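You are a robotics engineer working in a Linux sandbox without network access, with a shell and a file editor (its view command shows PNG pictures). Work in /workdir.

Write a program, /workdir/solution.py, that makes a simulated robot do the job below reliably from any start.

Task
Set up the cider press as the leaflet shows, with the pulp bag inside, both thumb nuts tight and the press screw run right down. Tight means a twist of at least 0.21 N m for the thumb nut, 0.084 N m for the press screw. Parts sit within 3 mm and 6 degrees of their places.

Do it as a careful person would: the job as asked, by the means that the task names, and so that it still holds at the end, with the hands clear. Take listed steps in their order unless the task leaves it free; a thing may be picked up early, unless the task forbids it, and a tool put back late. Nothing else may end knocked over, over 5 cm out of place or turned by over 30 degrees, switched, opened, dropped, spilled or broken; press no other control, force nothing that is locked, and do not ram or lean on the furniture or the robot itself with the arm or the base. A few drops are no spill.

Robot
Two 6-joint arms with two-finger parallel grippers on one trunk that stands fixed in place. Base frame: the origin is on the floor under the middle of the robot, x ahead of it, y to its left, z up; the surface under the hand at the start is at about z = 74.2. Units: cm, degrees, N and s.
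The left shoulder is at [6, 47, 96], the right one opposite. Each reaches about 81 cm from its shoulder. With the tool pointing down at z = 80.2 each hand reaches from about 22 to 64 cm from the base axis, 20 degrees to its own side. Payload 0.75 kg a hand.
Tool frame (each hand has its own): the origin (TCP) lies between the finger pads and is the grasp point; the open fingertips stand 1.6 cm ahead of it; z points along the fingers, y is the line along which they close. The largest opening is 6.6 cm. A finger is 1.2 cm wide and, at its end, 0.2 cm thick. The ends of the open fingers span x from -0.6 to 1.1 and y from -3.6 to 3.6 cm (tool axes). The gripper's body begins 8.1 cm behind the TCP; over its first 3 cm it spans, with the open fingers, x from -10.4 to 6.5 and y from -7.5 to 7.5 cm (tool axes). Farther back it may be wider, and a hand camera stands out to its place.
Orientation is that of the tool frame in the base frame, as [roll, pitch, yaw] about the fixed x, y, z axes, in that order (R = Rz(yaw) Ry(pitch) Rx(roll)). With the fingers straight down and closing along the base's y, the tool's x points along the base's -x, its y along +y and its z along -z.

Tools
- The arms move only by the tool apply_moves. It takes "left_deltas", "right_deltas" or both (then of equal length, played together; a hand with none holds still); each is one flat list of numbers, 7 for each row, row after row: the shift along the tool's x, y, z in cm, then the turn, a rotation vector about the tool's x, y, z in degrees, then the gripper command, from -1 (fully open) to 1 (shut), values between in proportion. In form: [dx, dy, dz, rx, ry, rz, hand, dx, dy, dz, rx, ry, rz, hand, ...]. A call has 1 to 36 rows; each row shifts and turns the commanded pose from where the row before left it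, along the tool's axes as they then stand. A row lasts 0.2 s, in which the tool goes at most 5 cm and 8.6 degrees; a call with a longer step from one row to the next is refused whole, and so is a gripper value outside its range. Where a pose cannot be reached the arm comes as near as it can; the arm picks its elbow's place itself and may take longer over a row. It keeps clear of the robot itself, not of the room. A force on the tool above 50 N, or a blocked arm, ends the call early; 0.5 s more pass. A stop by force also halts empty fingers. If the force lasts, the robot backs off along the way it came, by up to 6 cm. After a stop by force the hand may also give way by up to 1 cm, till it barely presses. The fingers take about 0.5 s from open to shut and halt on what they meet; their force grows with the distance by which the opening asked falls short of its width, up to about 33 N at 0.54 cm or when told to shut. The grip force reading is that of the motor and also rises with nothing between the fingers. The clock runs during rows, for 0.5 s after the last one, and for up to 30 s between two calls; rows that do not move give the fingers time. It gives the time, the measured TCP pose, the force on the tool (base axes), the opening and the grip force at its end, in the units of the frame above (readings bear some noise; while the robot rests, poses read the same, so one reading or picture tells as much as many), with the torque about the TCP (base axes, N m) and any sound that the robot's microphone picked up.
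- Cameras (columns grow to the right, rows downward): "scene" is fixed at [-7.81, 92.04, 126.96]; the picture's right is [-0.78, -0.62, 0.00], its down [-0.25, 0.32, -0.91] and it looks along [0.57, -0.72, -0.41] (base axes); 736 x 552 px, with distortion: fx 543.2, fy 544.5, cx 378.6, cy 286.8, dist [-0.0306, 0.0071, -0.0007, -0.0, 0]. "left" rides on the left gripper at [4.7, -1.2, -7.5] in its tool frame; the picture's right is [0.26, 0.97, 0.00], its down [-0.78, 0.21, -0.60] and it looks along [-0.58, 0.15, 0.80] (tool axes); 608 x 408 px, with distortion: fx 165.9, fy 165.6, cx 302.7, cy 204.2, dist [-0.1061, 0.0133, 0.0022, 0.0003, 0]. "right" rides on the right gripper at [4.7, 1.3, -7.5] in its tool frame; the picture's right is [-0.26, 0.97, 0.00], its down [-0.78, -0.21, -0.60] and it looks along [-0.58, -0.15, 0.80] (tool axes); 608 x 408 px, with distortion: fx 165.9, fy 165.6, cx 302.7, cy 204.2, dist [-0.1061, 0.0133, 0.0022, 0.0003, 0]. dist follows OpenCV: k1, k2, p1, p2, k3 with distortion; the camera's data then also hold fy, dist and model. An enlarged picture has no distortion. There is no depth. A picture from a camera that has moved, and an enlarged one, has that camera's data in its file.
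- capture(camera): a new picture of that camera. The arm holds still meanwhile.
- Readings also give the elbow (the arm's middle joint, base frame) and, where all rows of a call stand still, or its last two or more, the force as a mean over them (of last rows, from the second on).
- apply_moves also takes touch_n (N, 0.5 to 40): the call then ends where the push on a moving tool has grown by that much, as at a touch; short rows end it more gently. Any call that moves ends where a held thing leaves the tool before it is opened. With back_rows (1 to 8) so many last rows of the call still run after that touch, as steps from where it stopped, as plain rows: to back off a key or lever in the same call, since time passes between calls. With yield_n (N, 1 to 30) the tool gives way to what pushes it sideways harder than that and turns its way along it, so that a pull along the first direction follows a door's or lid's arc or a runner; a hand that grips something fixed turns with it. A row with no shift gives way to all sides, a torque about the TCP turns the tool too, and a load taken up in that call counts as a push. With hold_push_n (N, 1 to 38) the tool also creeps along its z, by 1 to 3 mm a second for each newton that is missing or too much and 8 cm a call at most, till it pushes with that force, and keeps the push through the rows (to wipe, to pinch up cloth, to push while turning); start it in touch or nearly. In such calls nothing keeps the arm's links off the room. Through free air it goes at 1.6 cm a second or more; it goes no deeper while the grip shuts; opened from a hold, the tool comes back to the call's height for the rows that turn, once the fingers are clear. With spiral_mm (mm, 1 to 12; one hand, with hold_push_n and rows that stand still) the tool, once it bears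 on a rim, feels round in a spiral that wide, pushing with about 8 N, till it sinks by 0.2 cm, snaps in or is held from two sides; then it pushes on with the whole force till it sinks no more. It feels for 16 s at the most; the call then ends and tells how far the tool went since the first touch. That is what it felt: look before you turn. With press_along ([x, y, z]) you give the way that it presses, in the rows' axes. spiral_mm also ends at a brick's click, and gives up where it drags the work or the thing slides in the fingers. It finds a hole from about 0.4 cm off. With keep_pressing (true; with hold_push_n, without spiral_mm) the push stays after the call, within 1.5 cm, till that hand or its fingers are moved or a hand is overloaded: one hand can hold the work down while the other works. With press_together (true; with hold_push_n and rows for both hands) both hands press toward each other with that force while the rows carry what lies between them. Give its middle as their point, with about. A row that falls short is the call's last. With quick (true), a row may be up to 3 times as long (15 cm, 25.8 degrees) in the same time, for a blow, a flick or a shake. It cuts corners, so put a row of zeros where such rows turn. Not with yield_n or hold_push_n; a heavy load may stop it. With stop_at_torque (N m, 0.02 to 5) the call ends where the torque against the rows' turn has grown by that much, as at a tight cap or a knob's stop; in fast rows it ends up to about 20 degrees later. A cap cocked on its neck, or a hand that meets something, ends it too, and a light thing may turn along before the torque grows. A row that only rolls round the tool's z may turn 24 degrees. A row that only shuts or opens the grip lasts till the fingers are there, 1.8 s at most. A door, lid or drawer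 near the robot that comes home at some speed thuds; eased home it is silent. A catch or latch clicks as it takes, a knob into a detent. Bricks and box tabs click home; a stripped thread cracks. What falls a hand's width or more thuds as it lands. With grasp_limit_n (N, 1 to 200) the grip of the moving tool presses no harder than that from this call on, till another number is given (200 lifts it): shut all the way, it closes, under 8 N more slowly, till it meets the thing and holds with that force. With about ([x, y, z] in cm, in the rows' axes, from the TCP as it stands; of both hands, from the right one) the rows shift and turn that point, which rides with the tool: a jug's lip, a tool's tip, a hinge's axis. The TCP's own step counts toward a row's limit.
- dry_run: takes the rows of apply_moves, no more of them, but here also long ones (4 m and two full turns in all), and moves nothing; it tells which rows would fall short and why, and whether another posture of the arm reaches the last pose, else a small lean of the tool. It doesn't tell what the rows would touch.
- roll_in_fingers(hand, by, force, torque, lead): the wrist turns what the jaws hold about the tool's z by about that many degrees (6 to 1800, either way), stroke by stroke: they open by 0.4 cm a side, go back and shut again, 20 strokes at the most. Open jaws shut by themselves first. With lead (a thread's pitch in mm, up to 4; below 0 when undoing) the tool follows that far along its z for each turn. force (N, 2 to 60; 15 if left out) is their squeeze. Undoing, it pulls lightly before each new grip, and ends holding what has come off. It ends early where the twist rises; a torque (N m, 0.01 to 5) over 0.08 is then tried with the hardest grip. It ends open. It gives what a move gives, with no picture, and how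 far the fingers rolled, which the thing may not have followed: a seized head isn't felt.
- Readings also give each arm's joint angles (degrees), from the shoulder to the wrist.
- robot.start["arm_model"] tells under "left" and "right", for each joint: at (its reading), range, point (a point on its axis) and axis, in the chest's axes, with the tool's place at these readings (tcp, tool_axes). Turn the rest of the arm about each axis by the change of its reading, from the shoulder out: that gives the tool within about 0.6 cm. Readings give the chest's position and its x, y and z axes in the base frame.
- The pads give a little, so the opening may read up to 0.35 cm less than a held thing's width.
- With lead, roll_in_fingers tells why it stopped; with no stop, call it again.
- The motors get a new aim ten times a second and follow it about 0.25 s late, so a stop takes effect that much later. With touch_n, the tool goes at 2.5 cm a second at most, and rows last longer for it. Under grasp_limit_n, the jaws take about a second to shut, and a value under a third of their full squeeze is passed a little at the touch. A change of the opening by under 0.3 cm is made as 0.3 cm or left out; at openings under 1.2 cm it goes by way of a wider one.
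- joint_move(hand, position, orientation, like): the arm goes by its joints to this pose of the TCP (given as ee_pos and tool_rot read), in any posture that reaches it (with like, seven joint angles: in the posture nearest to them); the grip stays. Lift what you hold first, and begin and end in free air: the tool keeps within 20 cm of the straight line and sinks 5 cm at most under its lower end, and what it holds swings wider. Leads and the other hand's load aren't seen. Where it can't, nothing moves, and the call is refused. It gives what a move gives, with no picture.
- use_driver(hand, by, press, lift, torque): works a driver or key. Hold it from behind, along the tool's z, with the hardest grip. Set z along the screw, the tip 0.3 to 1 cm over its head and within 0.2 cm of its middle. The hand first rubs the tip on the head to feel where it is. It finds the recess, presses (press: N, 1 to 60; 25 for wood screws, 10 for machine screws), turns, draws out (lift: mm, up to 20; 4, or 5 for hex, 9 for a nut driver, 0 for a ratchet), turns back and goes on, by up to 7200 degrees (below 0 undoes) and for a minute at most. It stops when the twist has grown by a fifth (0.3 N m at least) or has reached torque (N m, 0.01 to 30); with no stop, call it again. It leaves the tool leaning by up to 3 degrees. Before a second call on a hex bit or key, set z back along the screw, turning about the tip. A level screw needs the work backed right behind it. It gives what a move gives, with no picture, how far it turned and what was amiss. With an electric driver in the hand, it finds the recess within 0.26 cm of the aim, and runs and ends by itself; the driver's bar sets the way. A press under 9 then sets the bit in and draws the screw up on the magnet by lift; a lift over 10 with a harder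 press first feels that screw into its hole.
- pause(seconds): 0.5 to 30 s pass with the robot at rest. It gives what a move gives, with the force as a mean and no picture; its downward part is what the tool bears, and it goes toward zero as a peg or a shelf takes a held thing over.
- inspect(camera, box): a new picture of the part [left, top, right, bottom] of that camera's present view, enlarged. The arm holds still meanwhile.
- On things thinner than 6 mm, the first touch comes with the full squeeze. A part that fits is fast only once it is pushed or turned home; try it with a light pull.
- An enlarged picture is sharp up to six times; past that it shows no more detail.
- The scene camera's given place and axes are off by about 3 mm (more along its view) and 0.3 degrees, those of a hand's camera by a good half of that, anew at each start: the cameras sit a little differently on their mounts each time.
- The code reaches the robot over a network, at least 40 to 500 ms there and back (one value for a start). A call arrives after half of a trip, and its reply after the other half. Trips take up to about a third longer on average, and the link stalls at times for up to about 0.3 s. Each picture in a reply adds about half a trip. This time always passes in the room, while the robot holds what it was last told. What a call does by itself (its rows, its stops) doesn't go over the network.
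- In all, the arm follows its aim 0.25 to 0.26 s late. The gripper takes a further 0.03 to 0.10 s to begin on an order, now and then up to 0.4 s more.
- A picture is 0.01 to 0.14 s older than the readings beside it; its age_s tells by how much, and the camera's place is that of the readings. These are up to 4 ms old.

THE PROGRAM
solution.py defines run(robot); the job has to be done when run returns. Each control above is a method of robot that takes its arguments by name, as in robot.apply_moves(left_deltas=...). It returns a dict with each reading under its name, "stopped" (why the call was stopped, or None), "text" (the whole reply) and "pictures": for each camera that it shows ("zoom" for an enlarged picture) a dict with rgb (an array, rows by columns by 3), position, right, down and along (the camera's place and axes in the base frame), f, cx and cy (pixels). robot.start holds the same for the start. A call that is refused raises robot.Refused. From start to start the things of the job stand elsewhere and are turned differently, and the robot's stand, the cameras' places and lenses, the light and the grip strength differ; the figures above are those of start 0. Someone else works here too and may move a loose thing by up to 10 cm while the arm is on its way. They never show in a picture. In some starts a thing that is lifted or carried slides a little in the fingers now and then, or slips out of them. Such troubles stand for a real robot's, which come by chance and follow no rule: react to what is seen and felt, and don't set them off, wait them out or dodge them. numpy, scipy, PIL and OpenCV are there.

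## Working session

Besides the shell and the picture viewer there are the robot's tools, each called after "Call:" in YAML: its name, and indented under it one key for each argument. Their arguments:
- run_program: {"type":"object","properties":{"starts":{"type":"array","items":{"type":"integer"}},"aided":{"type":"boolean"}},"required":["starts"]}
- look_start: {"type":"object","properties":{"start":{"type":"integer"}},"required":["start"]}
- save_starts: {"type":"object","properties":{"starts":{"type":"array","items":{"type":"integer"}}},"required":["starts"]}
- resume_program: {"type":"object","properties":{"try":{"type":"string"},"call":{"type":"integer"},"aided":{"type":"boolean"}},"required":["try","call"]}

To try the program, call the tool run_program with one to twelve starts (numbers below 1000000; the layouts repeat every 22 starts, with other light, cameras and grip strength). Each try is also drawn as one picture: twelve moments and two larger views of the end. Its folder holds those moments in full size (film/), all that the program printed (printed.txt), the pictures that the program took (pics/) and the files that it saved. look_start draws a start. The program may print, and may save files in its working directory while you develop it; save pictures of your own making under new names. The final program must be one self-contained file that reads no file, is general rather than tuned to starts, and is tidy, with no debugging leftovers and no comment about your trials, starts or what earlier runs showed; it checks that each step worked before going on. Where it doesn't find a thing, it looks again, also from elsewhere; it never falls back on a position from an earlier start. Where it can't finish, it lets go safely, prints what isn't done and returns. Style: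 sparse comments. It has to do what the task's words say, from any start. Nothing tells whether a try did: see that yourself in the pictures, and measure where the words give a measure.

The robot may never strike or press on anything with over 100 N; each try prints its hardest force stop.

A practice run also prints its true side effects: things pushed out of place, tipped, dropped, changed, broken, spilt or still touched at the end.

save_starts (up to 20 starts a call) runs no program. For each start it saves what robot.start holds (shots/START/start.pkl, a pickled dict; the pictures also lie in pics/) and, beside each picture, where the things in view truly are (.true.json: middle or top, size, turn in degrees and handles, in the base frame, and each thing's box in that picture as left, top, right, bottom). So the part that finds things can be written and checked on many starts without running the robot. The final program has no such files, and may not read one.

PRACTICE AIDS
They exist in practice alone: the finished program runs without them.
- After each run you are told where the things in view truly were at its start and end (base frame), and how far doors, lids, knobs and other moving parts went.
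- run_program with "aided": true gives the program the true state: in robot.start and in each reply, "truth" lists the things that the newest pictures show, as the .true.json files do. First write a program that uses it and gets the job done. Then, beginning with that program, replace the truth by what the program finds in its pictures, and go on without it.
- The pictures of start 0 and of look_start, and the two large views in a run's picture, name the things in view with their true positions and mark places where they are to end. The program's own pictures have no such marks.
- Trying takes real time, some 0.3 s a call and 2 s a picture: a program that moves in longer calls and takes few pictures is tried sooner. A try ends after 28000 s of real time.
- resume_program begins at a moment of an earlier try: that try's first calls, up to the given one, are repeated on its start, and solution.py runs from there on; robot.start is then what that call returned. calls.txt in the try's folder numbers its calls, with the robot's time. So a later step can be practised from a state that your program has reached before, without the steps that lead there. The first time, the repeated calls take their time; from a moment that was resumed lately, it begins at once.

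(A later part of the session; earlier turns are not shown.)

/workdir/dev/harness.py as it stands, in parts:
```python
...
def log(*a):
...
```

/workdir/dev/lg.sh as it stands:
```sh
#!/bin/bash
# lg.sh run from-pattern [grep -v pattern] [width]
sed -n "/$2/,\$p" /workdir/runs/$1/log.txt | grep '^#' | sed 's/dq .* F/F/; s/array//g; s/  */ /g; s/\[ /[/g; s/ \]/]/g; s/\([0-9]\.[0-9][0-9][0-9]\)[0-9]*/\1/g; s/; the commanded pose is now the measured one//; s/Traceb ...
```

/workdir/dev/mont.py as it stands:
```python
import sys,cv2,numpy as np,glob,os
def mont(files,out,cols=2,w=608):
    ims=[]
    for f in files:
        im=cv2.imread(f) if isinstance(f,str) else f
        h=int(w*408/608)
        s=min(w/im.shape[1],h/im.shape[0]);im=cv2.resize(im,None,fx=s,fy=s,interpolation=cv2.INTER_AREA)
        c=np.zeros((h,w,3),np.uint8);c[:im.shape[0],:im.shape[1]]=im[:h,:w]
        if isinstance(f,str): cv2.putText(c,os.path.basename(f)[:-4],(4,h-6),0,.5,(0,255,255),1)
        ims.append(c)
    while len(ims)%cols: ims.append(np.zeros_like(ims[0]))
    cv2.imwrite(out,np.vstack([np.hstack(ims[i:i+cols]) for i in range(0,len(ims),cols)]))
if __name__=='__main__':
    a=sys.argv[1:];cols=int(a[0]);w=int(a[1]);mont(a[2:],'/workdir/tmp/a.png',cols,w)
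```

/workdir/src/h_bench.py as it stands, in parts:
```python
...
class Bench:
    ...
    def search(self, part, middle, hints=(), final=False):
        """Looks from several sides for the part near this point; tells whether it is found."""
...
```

View /workdir/tmp/a.png

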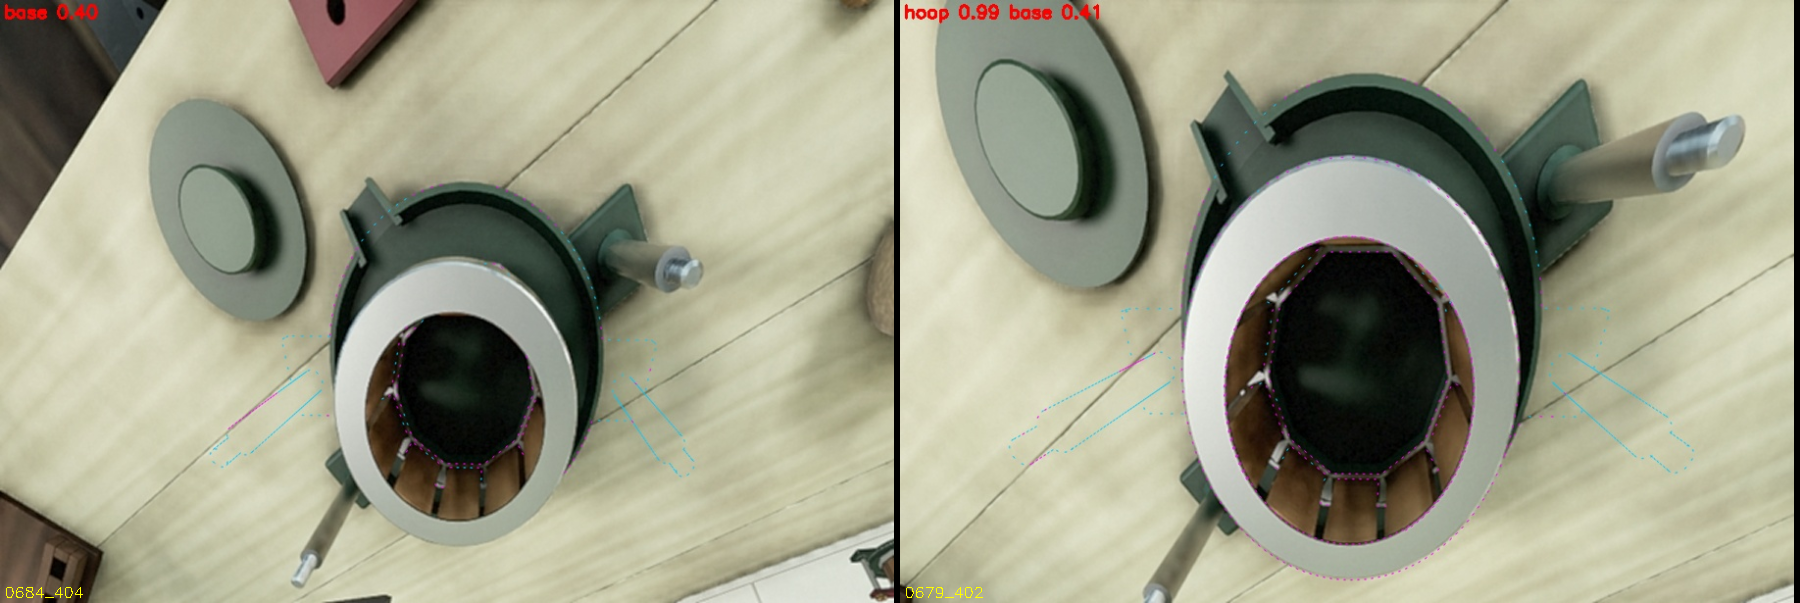

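```bash
cd /workdir && dev/lg.sh 035_start102 'tow (' 'close_in\| trial\|score\| mv ' 170 | sed '/STAGE tow/q' | grep -E 'base|tow|rim' | head -70; for r in runs/035*; do echo $r $(grep -a 'base at' $r/log.txt | sed 's/.*\] //' | awk '{printf "%.0f/%.0f ", $1,$2}'); done
```

```text
#116 t251 tow (-126, 90, 0) 29 [43.47 14.98 74.25] [('left', 'beam', ([26.03, 27.])), ('left', 'hoop', ([49. , 37.01])), ('left', 'plate', ([29. , 5.99])), ('left', 'bag'
#213 t424 ob 93 l f381 base 0.90 [-0.11 0.04 -0.04 -0.02 0.06 -0.2] TE[0.01 0.46 0.05] tilt 0/0
#215 t429 ob 94 l f133 base 0.96 [0.1 -0.03 -0.12 0.12 0.11 0.02] TE[0.14 0.38 0.03] tilt 0/0
#225 t445 rim 2.33
#226 t447 towed 1 18.0 0.022 [8.6 -13.4 19.8] 2.15 [-0.64 0.61 0.26 -0.46]
#227 t448 towed 3 18.265 0.036 [5.8 -11.1 25.8] 1.98 [-0.94 0.79 0.34 -1.08]
#228 t450 towed 5 18.701 0.070 [14.3 -20. 21.7] 2.08 [-0.86 0.46 0.16 -0.53]
#229 t451 towed 7 19.546 -0.091 [17. -25.1 17.6] 2.15 [-0.5 -0.05 -0.03 0.38]
#230 t453 towed 9 18.450 -0.139 [6.5 -12.7 21.] 2.06 [-0.36 -0.13 -0.4 0.17]
#231 t454 towed 11 16.773 0.192 [11.4 -19. 18.8] 1.99 [-0.42 0.24 -0.08 0.24]
#232 t456 towed 13 19.089 0.070 [11.4 -19.8 18.4] 1.91 [-0.49 -0.09 -0.5 0.97]
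#233 t458 towed 15 19.938 0.043 [11.6 -20.8 16.8] 1.9 [-0.47 -0.31 -0.57 0.23]
#234 t459 towed 17 20.458 0.366 [12.8 -21. 20.] 1.89 [-0.44 0.3 -0.06 1.15]
#235 t461 towed 19 24.859 0.261 [11. -24. 20.3] 1.86 [-0.44 -0.17 -0.43 1.68]
#236 t462 towed 21 27.996 0.209 [12.5 -24.2 16.8] 1.8 [-0.45 -0.13 -0.32 2.19]
#237 t464 towed 23 30.513 0.119 [12.4 -27.2 19.8] 1.75 [-0.46 -0.15 -0.85 2.56]
#238 t465 towed 25 31.945 0.090 [10.6 -25.8 23.5] 1.71 [-0.46 -0.33 -0.75 2.55]
#239 t467 towed 27 33.032 0.027 [12.2 -28.1 21.2] 1.65 [-0.44 -0.2 -0.95 2.84]
#240 t468 towed 28 33.365 -0.276 [10.3 -24.6 21.3] 1.65 [-0.44 -0.52 -1.38 2.42]
#246 t480 ob 95 l f234 base 0.61 [-1.42 0.42 -0.02 -0.08 0.29 -2.35] TE[-0.06 0.18 0.09] tilt 0/0
#246 t480 ob 96 l f234 base 0.60 [-1.42 0.42 -0. -0.12 -0.03 5.57] TE[-0.19 0.21 0.07] tilt 0/0
#246 t480 ob 97 l f234 base 0.48 [-1.42 0.43 -0.01 -0.34 0.15 -5.4] TE[-0.12 0.3 0.07] tilt 0/0
#246 t480 ob 98 l f234 base 0.45 [-1.41 0.42 -0.07 0.12 0.1 2.54] TE[-0.11 0.1 0.06] tilt 0/0
#246 t480 ob 99 l f234 base 0.45 [-1.45 0.41 -0.02 0.01 -0.13 1.4] TE[-0.25 0.16 0.06] tilt 0/0
#246 t480 ob 100 l f234 base 0.59 [-2.84 3.06 -0.02 -0.05 0.48 -2.71] TE[0.05 0.12 0.11] tilt 0/0
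#246 t480 ob 101 l f234 base 0.60 [-2.84 3.05 0. -0.07 -0.07 4.67] TE[-0.18 0.15 0.08] tilt 0/0
#246 t480 ob 102 l f234 base 0.45 [-2.81 3.05 -0.07 0.01 0.27 -2.42] TE[0. 0.08 0.06] tilt 0/0
#246 t480 ob 103 l f234 base 0.46 [-2.83 3.04 -0.08 0.15 0.19 4.07] TE[-0.04 0.03 0.06] tilt 0/0
#246 t480 ob 104 l f234 base 0.20 [0. 0. 0. 0. 0. 0.] TE[2.64 -2.88 0.09] tilt 0/0
#246 t480 ob 105 l f234 base 0.26 [0. 0. 0. 0. 0. 0.] TE[4.08 -5.51 0.09] tilt 0/0
#246 t480 ob 106 l f234 base 0.27 [0. 0. 0. 0. 0. 0.] TE[4.08 -5.51 0.09] tilt 0/0
#246 t480 ob 107 l f234 base 0.20 [0. 0. 0. 0. 0. 0.] TE[4.08 -5.51 0.09] tilt 0/0
#246 t480 ob 108 l f234 base 0.21 [0. 0. 0. 0. 0. 0.] TE[4.08 -5.51 0.09] tilt 0/0
#246 t480 ob 109 l f234 base 0.19 [0. 0. 0. 0. 0. 0.] TE[4.08 -5.51 0.09] tilt 0/0
#246 t480 ob 110 l f234 base 0.16 [0. 0. 0. 0. 0. 0.] TE[5.55 -8.12 0.09] tilt 0/0
#246 t480 ob 111 l f234 base 0.11 [0. 0. 0. 0. 0. 0.] TE[5.55 -8.12 0.09] tilt 0/0
#246 t480 ob 112 l f234 base 0.11 [0. 0. 0. 0. 0. 0.] TE[5.55 -8.12 0.09] tilt 0/0
#246 t480 ob 113 l f234 base 0.10 [0. 0. 0. 0. 0. 0.] TE[5.55 -8.12 0.09] tilt 0/0
#246 t480 ob 114 l f234 base 0.11 [0. 0. 0. 0. 0. 0.] TE[5.55 -8.12 0.09] tilt 0/0
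#246 t480 ob 115 l f234 base 0.12 [0. 0. 0. 0. 0. 0.]
#246 t480 ob 116 l f234 base 0.12 [0. 0. 0. 0. 0. 0.]
#246 t480 ob 117 l f234 base 0.11 [0. 0. 0. 0. 0. 0.]
#246 t480 ob 118 l f234 base 0.12 [0. 0. 0. 0. 0. 0.]
#246 t480 ob 119 l f234 base 0.11 [0. 0. 0. 0. 0. 0.]
#246 t480 ob 120 l f234 base 0.11 [0. 0. 0. 0. 0. 0.]
#246 t480 ob 121 l f234 base 0.14 [0. 0. 0. 0. 0. 0.]
#246 t480 ob 122 l f234 base 0.11 [0. 0. 0. 0. 0. 0.]
#246 t480 ob 123 l f234 base 0.13 [0. 0. 0. 0. 0. 0.]
#246 t480 ob 124 l f234 base 0.11 [0. 0. 0. 0. 0. 0.]
#246 t480 ob 125 l f234 base 0.08 [0. 0. 0. 0. 0. 0.]
#246 t480 ob 126 l f234 base 0.10 [0. 0. 0. 0. 0. 0.]
#246 t480 ob 127 l f234 base 0.11 [0. 0. 0. 0. 0. 0.]
#246 t480 ob 128 l f234 base 0.12 [0. 0. 0. 0. 0. 0.]
#246 t480 ob 129 l f234 base 0.08 [0. 0. 0. 0. 0. 0.]
#246 t480 ob 130 l f234 base 0.07 [0. 0. 0. 0. 0. 0.]
#246 t480 ob 131 l f234 base 0.14 [0. 0. 0. 0. 0. 0.]
#246 t480 ob 132 l f234 base 0.09 [0. 0. 0. 0. 0. 0.]
#246 t480 ob 133 l f234 base 0.09 [0. 0. 0. 0. 0. 0.]
#246 t480 ob 134 l f234 base 0.19 [0. 0. 0. 0. 0. 0.]
#246 t480 ob 135 l f234 base 0.19 [0. 0. 0. 0. 0. 0.]
#246 t480 ob 136 l f234 base 0.21 [0. 0. 0. 0. 0. 0.]
#246 t480 ob 137 l f234 base 0.20 [0. 0. 0. 0. 0. 0.]
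#246 t480 ob 138 l f234 base 0.19 [0. 0. 0. 0. 0. 0.]
#246 t480 ob 139 l f234 base 0.35 [0. 0. 0. 0. 0. 0.]
#246 t480 ob 140 l f234 base 0.00 [0. 0. 0. 0. 0. 0.]
#246 t480 ob 141 l f234 base 0.00 [0. 0. 0. 0. 0. 0.]
#246 t480 ob 142 l f234 base 0.10 [0. 0. 0. 0. 0. 0.]
#246 t480 ob 143 l f234 base 0.00 [0. 0. 0. 0. 0. 0.]
#246 t480 ob 144 l f234 base 0.24 [0. 0. 0. 0. 0. 0.]
#247 t480 ob 145 l f320 base 0.60 [0.02 0.01 0.01 -0.17 0.14 -0.04] TE[0.01 0.26 0.1] tilt 0/0
runs/035_start100 -116/-118
runs/035_start101 17/27
runs/035_start102 -117/-115
runs/035_start103 -93/-93
runs/035_start104 -169/-153
runs/035_start106 -95/-97 -95/-97 -96/-97 -96/-100 -96/-97 -97/-103 -97/-99 -97/-102 -98/-104 -98/-104 -99/-105 -100/-106 -100/-105 -101/-105 -101/-106 -102/-110 -103/-111 -104/-109 -104/-110 -105/-111 -106/-112 -105/-108 -105/-108 -105/-105 -105/-105 -104/-105 -104/-106 -104/-105
runs/035_start107 -90/-90
runs/035_start112 -164/-162
runs/035_start113 -124/-125
runs/035_start117 -103/-103
runs/035_start118 -112/-113
runs/035_start127 -141/-143
```

```bash
cd /workdir && dev/lg.sh 035_start106 ' rim ' 'close_in\| trial\|score\| ob ' 200 | sed '/STAGE tow/q' | head -12;  dev/lg.sh 035_start106 ' rim ' 'close_in\| trial\|score\| ob ' 130 | sed '/STAGE tow/q' | grep -E 'rim|towed|base at|tow \(' | sed -n '1,24p;100,135p'; for r in 100 107 127; do grep -a -B3 -A1 '! apply' runs/035_start$r/log.txt | grep -a -B3 -A1 -i 'force' | sed 's/dq .* F/F/' | tr -s ' ' | cut -c1-200 | head -5; done
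```

```text
#185 t346 rim 2.09
#186 t347 ! apply_moves stopped in row 2 (left hand): the force on the tool passed its limit at 53 N (the readings are from after the stop)
#186 t347 mv l 2 [53.52 4.07 79.78] err [-0.22 -3.72 2.06] F [-2. 3. 0.] stopped in row 2 (left hand): the force on the tool passed its limit at 53 N (the readings are from after the stop)
#186 t347 towed 1 18.0 0.752 [-2. 2.9 0.] 2.08 [-0.17 1.23 1.4 -0.91]
#187 t348 mv l 1 [53.52 4.07 79.78] err [0. 0. 0.] F [-3. 3. -0.] 
#189 t351 mv l 6 [53.54 4.04 83.23] err [-0.02 0.01 -0.58] F [2. -2. -1.] 
#190 t353 mv l 8 [50.53 6.79 98.08] err [-0.04 0.07 -0.14] F [1. -1. -0.] 
#191 t357 mv l 15 [45.58 13.2 114.46] err [-0.17 0.28 0.33] F [3. -2. 2.] 
#193 t357 base at [57.7 0.27 74.89] -95.180 -96.731 21.715
#193 t357 tow (-126, 90, 0) 23 [45.85 18.5 74.88] []
#195 t361 mv l 2 [46.04 12.48 114.22] err [-0.01 -0.04 -0.23] F [-3. 2. -2.] 
#197 t365 mv l 15 [53.39 4.02 83.04] err [0.14 -0.16 -0.02] F [-4. 4. 0.] 
#185 t346 rim 2.09
#186 t347 towed 1 18.0 0.752 [-2. 2.9 0.] 2.08 [-0.17 1.23 1.4 -0.91]
#193 t357 base at [57.7 0.27 74.89] -95.180 -96.731 21.715
#193 t357 tow (-126, 90, 0) 23 [45.85 18.5 74.88] []
#203 t372 rim 2.05
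#204 t373 towed 1 18.0 0.895 [0.2 0.8 0.5] 2.04 [0.06 1.61 1.45 -1.03]
#211 t384 base at [57.46 0.5 74.89] -95.278 -96.821 21.400
#211 t384 tow (-126, 90, 0) 23 [45.64 18.74 74.87] []
#221 t399 rim 2.04
#222 t400 towed 1 18.0 0.769 [-2.7 2.5 0.2] 2.04 [-0.13 1.43 1.18 -0.67]
#229 t410 base at [57.11 0.75 74.86] -95.546 -96.918 20.956
#229 t410 tow (-126, 90, 0) 22 [45.88 18.19 74.86] []
#239 t426 rim 1.98
#240 t427 towed 1 18.0 0.685 [26.5 -31.9 0.3] 1.99 [-0.08 1.17 1.21 -0.27]
#241 t428 towed 3 26.229 2.172 [-1.7 1.5 -0.1] 1.95 [-0.11 3.6 3.34 -3.21]
#248 t438 base at [56.38 1.37 74.86] -95.753 -100.084 20.020
#248 t438 tow (-126, 90, 0) 21 [45.71 17.98 74.86] []
#258 t453 rim 1.93
#259 t454 towed 1 18.0 0.816 [0.9 -0.7 -2.2] 1.93 [0.18 1.15 0.97 -0.65]
#266 t464 base at [56.06 1.62 74.85] -95.961 -97.393 19.601
#266 t464 tow (-126, 90, 0) 22 [47.61 20.2 74.85] []
#276 t479 rim 1.94
#277 t480 towed 1 18.0 0.704 [18. -27.7 -0.2] 1.91 [0. 1.47 1.55 -0.83]
#278 t481 towed 3 26.452 2.077 [-1.2 1.4 -3.9] 1.87 [-0.1 3.37 3.26 -4.11]
#572 t914 tow (-126, 90, 0) 8 [42.93 16.29 74.82] []
#582 t929 rim 1.73
#583 t930 towed 1 18.0 0.991 [27.2 -33.5 -6.4] 1.76 [-0.01 1.09 1.43 -0.43]
#584 t932 towed 3 29.903 2.032 [-5.5 4.7 2.8] 1.75 [-0.15 0.8 0.99 -1.75]
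#591 t942 base at [45.84 11.19 74.83] -105.494 -107.831 4.988
#591 t942 tow (-126, 90, 0) 7 [42.66 16.23 74.81] []
#602 t958 rim 1.73
#603 t959 towed 1 18.0 1.020 [27.3 -32.7 -5.2] 1.76 [-0.1 1.24 1.22 -0.13]
#604 t960 towed 3 30.247 2.541 [-1.2 1. 0.6] 1.76 [-0.14 1.26 1.05 -1.56]
#611 t970 base at [45.39 11.58 74.83] -105.499 -107.781 4.441
#611 t970 tow (-126, 90, 0) 7 [41.66 16.27 74.81] []
#621 t985 rim 1.73
#622 t986 towed 1 18.0 0.796 [27.3 -28.2 -6.3] 1.76 [0. 1.06 1.07 0.35]
#623 t987 towed 3 27.552 2.308 [-1.4 2.6 1.3] 1.75 [-0.1 1.2 0.91 0.16]
#630 t998 base at [44.8 12.17 74.82] -105.095 -105.499 3.724
#633 t1005 tow (-126, 90, 0) 6 [41.67 15.96 74.81] []
#643 t1020 rim 1.73
#644 t1021 towed 1 18.0 0.739 [25.2 -27.4 -4.1] 1.77 [-0.03 1.16 1.26 0.28]
#645 t1022 towed 3 26.875 2.098 [-4. 3.4 0.3] 1.76 [-0.18 1.47 1.39 -0.19]
#652 t1032 base at [44.12 12.81 74.81] -104.553 -105.116 2.932
#652 t1032 tow (-126, 90, 0) 5 [41.57 15.9 74.81] []
#662 t1047 rim 1.73
#663 t1048 towed 1 18.0 0.796 [25.7 -26.2 -4.4] 1.76 [0.02 0.95 1.08 0.09]
#664 t1050 towed 3 27.555 1.956 [-4.6 4.3 3.] 1.76 [-0.21 1.19 1.14 -0.38]
#671 t1060 base at [43.28 13.59 74.81] -103.671 -104.554 1.998
#671 t1060 tow (-126, 90, 0) 4 [41.59 16.04 74.81] []
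#681 t1074 rim 1.73
#682 t1076 towed 1 18.0 0.869 [24.5 -29.5 -5.] 1.77 [-0.05 1.36 1.41 -0.2]
#683 t1077 towed 3 28.428 2.367 [-3.6 2.2 0.4] 1.76 [-0.19 1.6 1.28 -1.64]
#690 t1087 base at [42.7 14.1 74.81] -103.807 -105.958 1.281
#690 t1087 tow (-126, 90, 0) 3 [41.58 15.73 74.81] []
#700 t1102 rim 1.73
#701 t1103 towed 1 18.0 0.879 [22.6 -29.3 -5.3] 1.77 [0. 1.08 1.12 -0.2]
#702 t1104 towed 2 28.559 1.198 [-5.2 4.8 3.8] 1.76 [-0.19 1.24 1.08 -0.74]
#709 t1114 base at [42.01 14.72 74.82] -104.264 -105.396 0.354
#114 t243 mv l 4 [35.87 39.13 74.92] err [-0. 0.03 0.66] F [-8. 3. 30.] 
#114 t243 lower nut 0 0.4076976200685749 0 [ 0. -0.03 0. 0.06 0.08 -0.13] [-8.2 3.2 30.4]
#114 t243 seated nut 0.4076976200685749 [ 0. -0.03 0. 0.06 0.08 -0.13] [-8.2 3.2 30.4]
#115 t244 ! apply_moves stopped in row 1 (left hand): the force on the tool passed its limit at 57 N (the readings are from after the stop); the commanded pose is now the measured one
#116 t246 mv l 6 [35.82 39.21 78.81] err [-0.02 0.12 -0.06] F [-1. 0. -2.] 
#131 t306 mv l 4 [35.39 45.07 75.61] err [0.29 0.01 0.47] F [-4. -0. 22.] 
#131 t306 lower nut 0 0.22259658799765702 0 [-0.29 -0.01 -0. -0.12 0.81 -0.25] [-3.7 -0.1 22.1]
#131 t306 seated nut 0.22259658799765702 [-0.29 -0.01 -0. -0.12 0.81 -0.25] [-3.7 -0.1 22.1]
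#132 t307 ! apply_moves stopped in row 1 (left hand): the force on the tool passed its limit at 50 N (the readings are from after the stop); the commanded pose is now the measured one
#133 t309 mv l 6 [35.2 44.99 79.37] err [-0.16 -0.1 -0.09] F [ 0. 1. -2.] 
#642 t1196 close_in [ 0.04 -0. -0.54] [ 0.07 -0.01 0.07]
#643 t1198 mv l 3 [49.83 15.91 91.95] err [-0.04 0.03 -0. ] F [-1. 0. 1.] 
#643 t1198 close_in [ 0.04 -0.04 0. ] [-0.05 -0.02 -0.07]
#644 t1201 ! apply_moves stopped in row 9 (left hand): the force on the tool changed by as much as was asked; the commanded pose now lies on the row's line, as far along as the tool got
#644 t1201 mv l 9 [50.33 16.02 90.34] err [0.45 0.15 1.19] F [0. 1. 6.] stopped in row 9 (left hand): the force on the tool changed by as much as was asked; the commanded pose now lies on the row's li
```

```bash
cd /workdir && python3 - <<'EOF'
import re,glob,numpy as np
seen={}
for f in sorted(glob.glob('/workdir/runs/0[23]*/log.txt')):
    F=[np.array(m[1].split(),float) for l in open(f,errors='ignore') if (m:=re.search(r' towed \d+ \S+ \S+ \[([^\]]*)\]',l))]
    F=np.array([x for x in F if np.hypot(*x[:2])>8])
    if len(F)>2: seen[f.split('/')[3].split('start')[1]]=(np.median(np.hypot(F[:,0],F[:,1])),np.median(F[:,2]))
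print(' '.join('%s:%.0f/%.0f'%(k,*v) for k,v in sorted(seen.items(),key=lambda kv:kv[1][0])))
EOF
grep -a -A22 '^#241 ' runs/035_start106/replies.txt | cut -c1-220 | grep -v '^right\|chest\|truth' | head -14; python3 dev/mont.py 3 600 runs/035_start106/film/*0[234]*.png 2>/dev/null || ls runs/035_start106/film | head
```

```text
3:8/2 68:9/-6 12:9/1 127:9/-0 67:9/-1 63:9/-0 95:9/2 89:9/1 77:10/0 69:10/-0 40:10/0 113:10/-1 88:11/-0 74:11/-0 46:11/-0 60:11/-0 93:11/-4 44:11/-1 117:11/-4 49:11/-5 38:11/1 118:11/-1 53:11/-1 94:11/-0 1:12/-0 112:14/-6 10:14/-1 90:15/-2 75:15/-5 15:15/-4 92:15/-1 100:16/0 9:16/0 36:16/10 2:17/3 34:17/-5 99:17/-1 101:17/-3 11:18/4 103:18/-4 96:18/-3 5:19/0 39:19/0 41:20/-1 37:20/-0 6:21/0 105:21/0 8:21/-1 91:22/0 51:23/-1 104:23/-0 55:24/-2 102:25/20 4:25/-5 13:26/-2 54:26/-0 66:26/-2 97:27/-2 98:27/-1 7:29/-2 58:32/5 47:32/0 0:36/-5 76:39/-0 106:39/-5
#241 apply_moves real 478 cpu 69 rss 313 {'left_deltas': 3}
time: 428.2
left_ee_pos: [52.81, 5.12, 80.06]
left_tool_rot: [168.3, 2.8, 50.1]
left_wrist_force: [-1.7, 1.5, -0.1]
left_moment: [0.24, 0.19, 0.18]
left_opening: 1.95
left_grasp_force: 32.7
left_joint angles: [41.0, 61.7, 0.0, 38.7, 2.7, 67.9, -89.3]
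left_elbow: [27.99, 27.81, 105.0]
left joints allow a turn about the tool's z of: [80.0, -260.0]
stops so far: 4, the hardest at 58 N
stopped in row 3 (left hand): the force on the tool passed its limit at 58 N (the readings are from after the stop); the commanded pose is now the measured one
```

View /workdir/tmp/a.png

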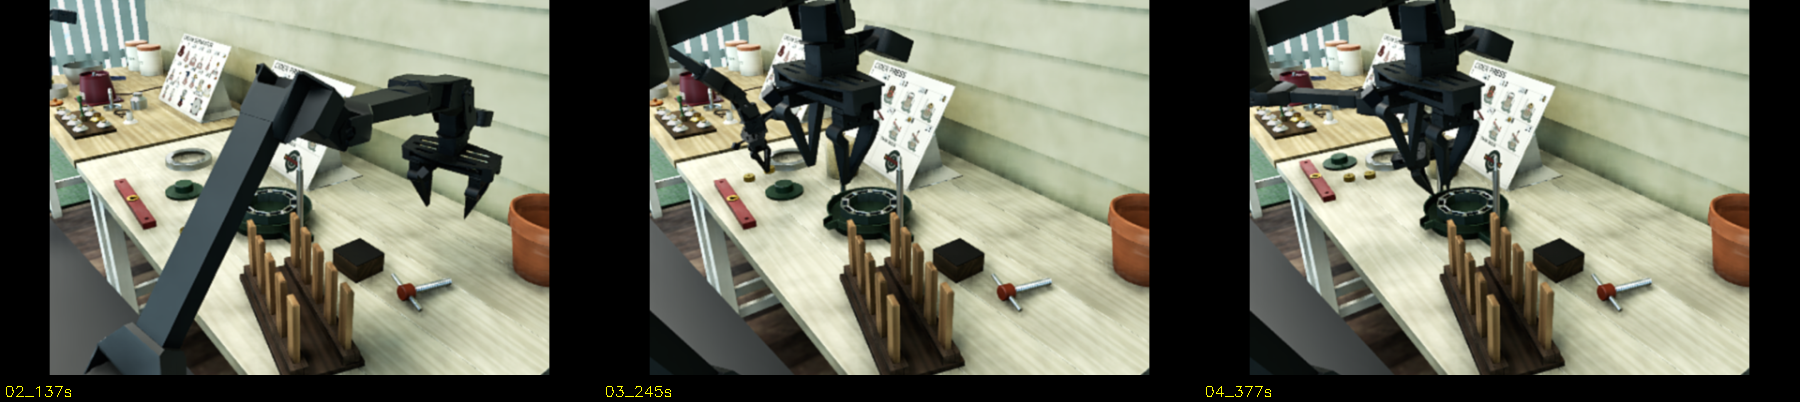

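```bash
cd /workdir; dev/lg.sh 035_start118 'STAGE hoop' 'close_in\| trial\|score' 220 | head -52; dev/lg.sh 035_start102 'towed 28' 'close_in' 130 | head -3
```

```text
#637 t1111 STAGE hoop True cpu 128
#637 t1111 fetch bag left -0.019 False
#637 t1111 pick left bag [0. 0. 11.03] tilt 15.170 cant 0.0 cost 0.6 -0.019
#638 t1116 mv l 10 [58.33 28.84 91.95] err [0.09 -0.13 -0.08] F [0. -0. 1.] 
#639 t1116 ob 344 l f354 bag 0.71 [0.01 -0.02 -0.01 -0.05 -0.05 0.02] TE[-0.76 -0.36 0.47] tilt 0/0
#640 t1117 mv l 4 [58.24 28.93 89.56] err [-0. -0.05 -0.26] F [1. 0. 0.] 
#641 t1118 mv l 2 [58.24 28.92 89.31] err [-0. -0.06 0.09] F [1. -1. 1.] 
#642 t1118 ob 345 l f327 bag 0.74 [0.03 -0.04 0.01 -0.01 -0.01 -0.03] TE[-0.74 -0.39 0.47] tilt 0/0
#643 t1120 mv l 4 [58.37 28.9 87.73] err [0.1 -0.07 0.11] F [1. 0. 1.] 
#644 t1122 mv l 3 [58.29 29.07 87.06] err [0.03 0.1 0.03] F [-1. 0. -0.] 
#645 t1123 grip bag 2.11 1.994
#646 t1127 mv l 11 [52.52 31.04 87.46] err [-0.08 0.04 -0.38] F [5. -2. -4.] 
#647 t1130 mv l 10 [52.32 31.17 90.32] err [-0.21 0.13 -0.64] F [1. 0. -8.] 
#647 t1130 goal bag -0.640
#649 t1141 mv l 47 [39.93 14.34 104.06] err [-0.38 -0.05 0.05] F [3. -3. -4.] 
#650 t1141 ob 346 l f295 bag 0.39 [0. -0. -0. -0. -0. 0.] TE[-2.06 1.7 -0.02] tilt 24/1 base 0.86 [-0.02 -0.01 0.03 -0.01 -0. 0.02] TE[-0.76 -0.24 0.13] tilt 0/0 hoop 0.96 [-0.02 0.01 0.02 0.15 0.2 0.02] TE[-0.7 -0.25 -0
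#651 t1141 follow_slide 0.821 TE[-0.59 -0.51 0.47] tilt 24/38
#651 t1141 slid bag 0.385 0.821 [-6.83 -0.24 -0.08 0.72 -37.64 -1.81]
#651 t1141 goal bag -1.698
#653 t1168 mv l 51 [39.31 14.63 103.65] err [-0.02 0.28 -0.51] F [3. -3. -5.] 
#654 t1168 ob 347 l f409 bag 0.73 [0.04 -0.18 0.02 -1.09 -0.42 1.16] TE[-1.15 -0.11 0.18] tilt 14/1 base 0.87 [0.03 -0.01 0.02 -0.01 -0.02 -0.04] TE[-0.74 -0.24 0.14] tilt 0/0 hoop 0.00 [0.03 -0.01 0.02 -0.01 -0.02 -0.04
#655 t1171 mv l 5 [39.37 14.38 104.05] err [-0.04 0.07 0.2] F [-2. 4. -6.] 
#656 t1173 mv l 5 [39.43 14.26 103.37] err [0.01 -0.04 0.12] F [-0. 0. -4.] 
#657 t1173 ob 348 l f407 bag 0.76 [0.09 -0.07 0.01 -0.54 -0.62 0.83] TE[-1.16 -0.13 0.21] tilt 14/1 base 0.89 [0. -0.02 0.01 -0.01 -0.01 0.01] TE[-0.74 -0.25 0.15] tilt 0/0 hoop 0.00 [0. -0.02 0.01 -0.02 -0.01 0.01] TE[-
#658 t1175 mv l 4 [39.49 14.35 103.19] err [0.03 0.08 0.04] F [-3. 3. -7.] 
#659 t1177 mv l 5 [39.49 14.32 102.56] err [0.03 0.05 0.] F [-0. 0. -4.] 
#660 t1180 mv l 10 [39.7 14.17 101.65] err [0.24 -0.1 0.39] F [0. -0. 2.] 
#660 t1180 lower bag 0 11.886 12.386 [-0.24 0.1 0.01 0.41 0.56 -0.06] [0.2 -0.5 1.5]
#661 t1182 ! apply_moves stopped in row 9 (left hand): the force on the tool changed by as much as was asked; the commanded pose now lies on the row's line, as far along as the tool got
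#661 t1182 mv l 59 [39.75 14.16 101.37] err [0.29 -0.11 11.] F [-2. 2. -1.] stopped in row 9 (left hand): the force on the tool changed by as much as was asked; the commanded pose now lies on the row's line, as far along
#661 t1182 seated bag 11.626 [-0.29 0.11 0.03 0.54 1.26 -0.11] [-2.4 2.1 -1.]
#662 t1185 mv l 8 [39.36 14.18 103.1] err [-0.11 -0.09 -0.16] F [-1. 2. -6.] 
#663 t1185 ob 349 l f407 bag 0.71 [-0.01 -0.03 -0.01 -0.19 0.17 0.48] TE[-1.17 -0.11 0.19] tilt 13/1 base 0.92 [-0.03 -0.04 0.01 -0. 0.01 0.04] TE[-0.76 -0.28 0.16] tilt 0/0 hoop 0.00 [-0.02 -0.04 0.01 -0.01 0.01 0.04] T
#664 t1187 mv l 4 [39.53 14.24 103.36] err [0.11 0. -0.51] F [1. -1. -6.] 
#665 t1189 mv l 4 [39.43 14.27 102.85] err [0.02 0.03 -0.42] F [3. -3. -5.] 
#666 t1189 ob 350 l f407 bag 0.80 [-0. 0.02 0. 0.18 0.12 0.5] TE[-1.14 -0.1 0.13] tilt 13/1 base 0.90 [0.02 -0. 0.02 -0.01 -0.01 -0.] TE[-0.75 -0.28 0.17] tilt 0/0 hoop 0.00 [0.01 -0. 0.02 -0.01 -0.02 -0.] TE[-0.7 -0.29 
#667 t1191 mv l 4 [39.4 14.24 102.75] err [0.01 -0.03 -0.43] F [2. -4. -4.] 
#668 t1192 mv l 3 [39.41 14.25 102.55] err [0.02 -0.01 -0.03] F [3. -3. -5.] 
#669 t1195 mv l 9 [39.68 14.4 101.58] err [0.28 0.14 0.3] F [1. 1. -1.] 
#669 t1195 lower bag 1 11.807 12.386 [-0.28 -0.14 0.02 0.15 0.78 -0.13] [1. 1. -0.7]
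#670 t1198 ! apply_moves stopped in row 9 (left hand): the force on the tool changed by as much as was asked; the commanded pose now lies on the row's line, as far along as the tool got
#670 t1198 mv l 59 [39.75 14.41 101.43] err [0.35 0.15 11.04] F [-3. 3. 0.] stopped in row 9 (left hand): the force on the tool changed by as much as was asked; the commanded pose now lies on the row's line, as far along
#670 t1198 seated bag 11.681 [-0.35 -0.14 0.04 0.52 1.71 0.22] [-2.6 2.9 0.5]
#672 t1201 mv l 6 [39.78 14.4 105.24] err [0.09 -0.04 -0.19] F [1. -0. -1.] 
#673 t1201 ob 351 l f555 bag 0.25 [0.03 0.01 -0. -0. -0.03 0.04] TE[0.98 -0.96 -9.1] tilt 43/0 base 0.73 [0.03 0.01 -0. -0. -0.03 0.04] TE[-0.75 -0.27 0.16] tilt 0/0
#673 t1201 check_seat bag 0 0.25 0.878 [0. 0. 0.]
#674 t1207 mv l 24 [42.27 14.44 100.61] err [0.17 0.08 -0.13] F [-2. 2. -1.] 
#675 t1207 ob 352 l f348 bag 0.13 [0.02 0.02 0.01 0.01 -0.01 -0.02] TE[0.99 -0.96 -9.09] tilt 43/0 base 0.58 [0.02 0.02 0.01 0.01 -0.01 -0.02] TE[-0.74 -0.26 0.17] tilt 0/0
#675 t1207 check_seat bag 1 0.129 0.648 [0. 0. 0.]
#676 t1210 mv l 5 [42.15 13.97 101.26] err [-0.17 -0.19 0.04] F [-2. 3. -1.] 
#678 t1214 mv l 11 [30.79 6.74 104.68] err [-0.03 0.01 -0.01] F [-1. 4. -2.] 
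#680 t1217 mv l 13 [33.09 22.92 98.56] err [-0.1 0.05 0.04] F [2. -2. -0.] 
#240 t468 towed 28 33.365 -0.276 [10.3 -24.6 21.3] 1.65 [-0.44 -0.52 -1.38 2.42]
#241 t469 mv l 1 [39.28 19.25 79.24] err [-0.11 0.26 0.] F [10. -10. 30.] 
#243 t473 mv l 6 [38.29 20.28 81.48] err [-0.58 0.29 -0.83] F [-0. 0. -1.] 
```

```bash

```

```text
(no output)
```

```bash
cd /workdir && ls && wc -l src/*.py && df -h . | tail -1 && ls runs | tail -30
```

```text
bak
dev
pics
runs
shots
solution.py
src
start0
tmp
   109 src/a_geom.py
   115 src/b_solid.py
   164 src/c_view.py
   135 src/d_parts.py
   205 src/e_belief.py
   286 src/f_arm.py
   194 src/g_find.py
   352 src/h_bench.py
   687 src/i_hands.py
   311 src/j_job.py
  2558 total
/dev/vda        252G   41G   41G  50% /
029_start63
029_start91
030_start91
031_start60
032_start105
032_start88
032_start89
032_start90
032_start92
032_start93
032_start94
032_start95
032_start96
032_start97
032_start98
032_start99
033_start95
034_start96
035_start100
035_start101
035_start102
035_start103
035_start104
035_start106
035_start107
035_start112
035_start113
035_start117
035_start118
035_start127
```

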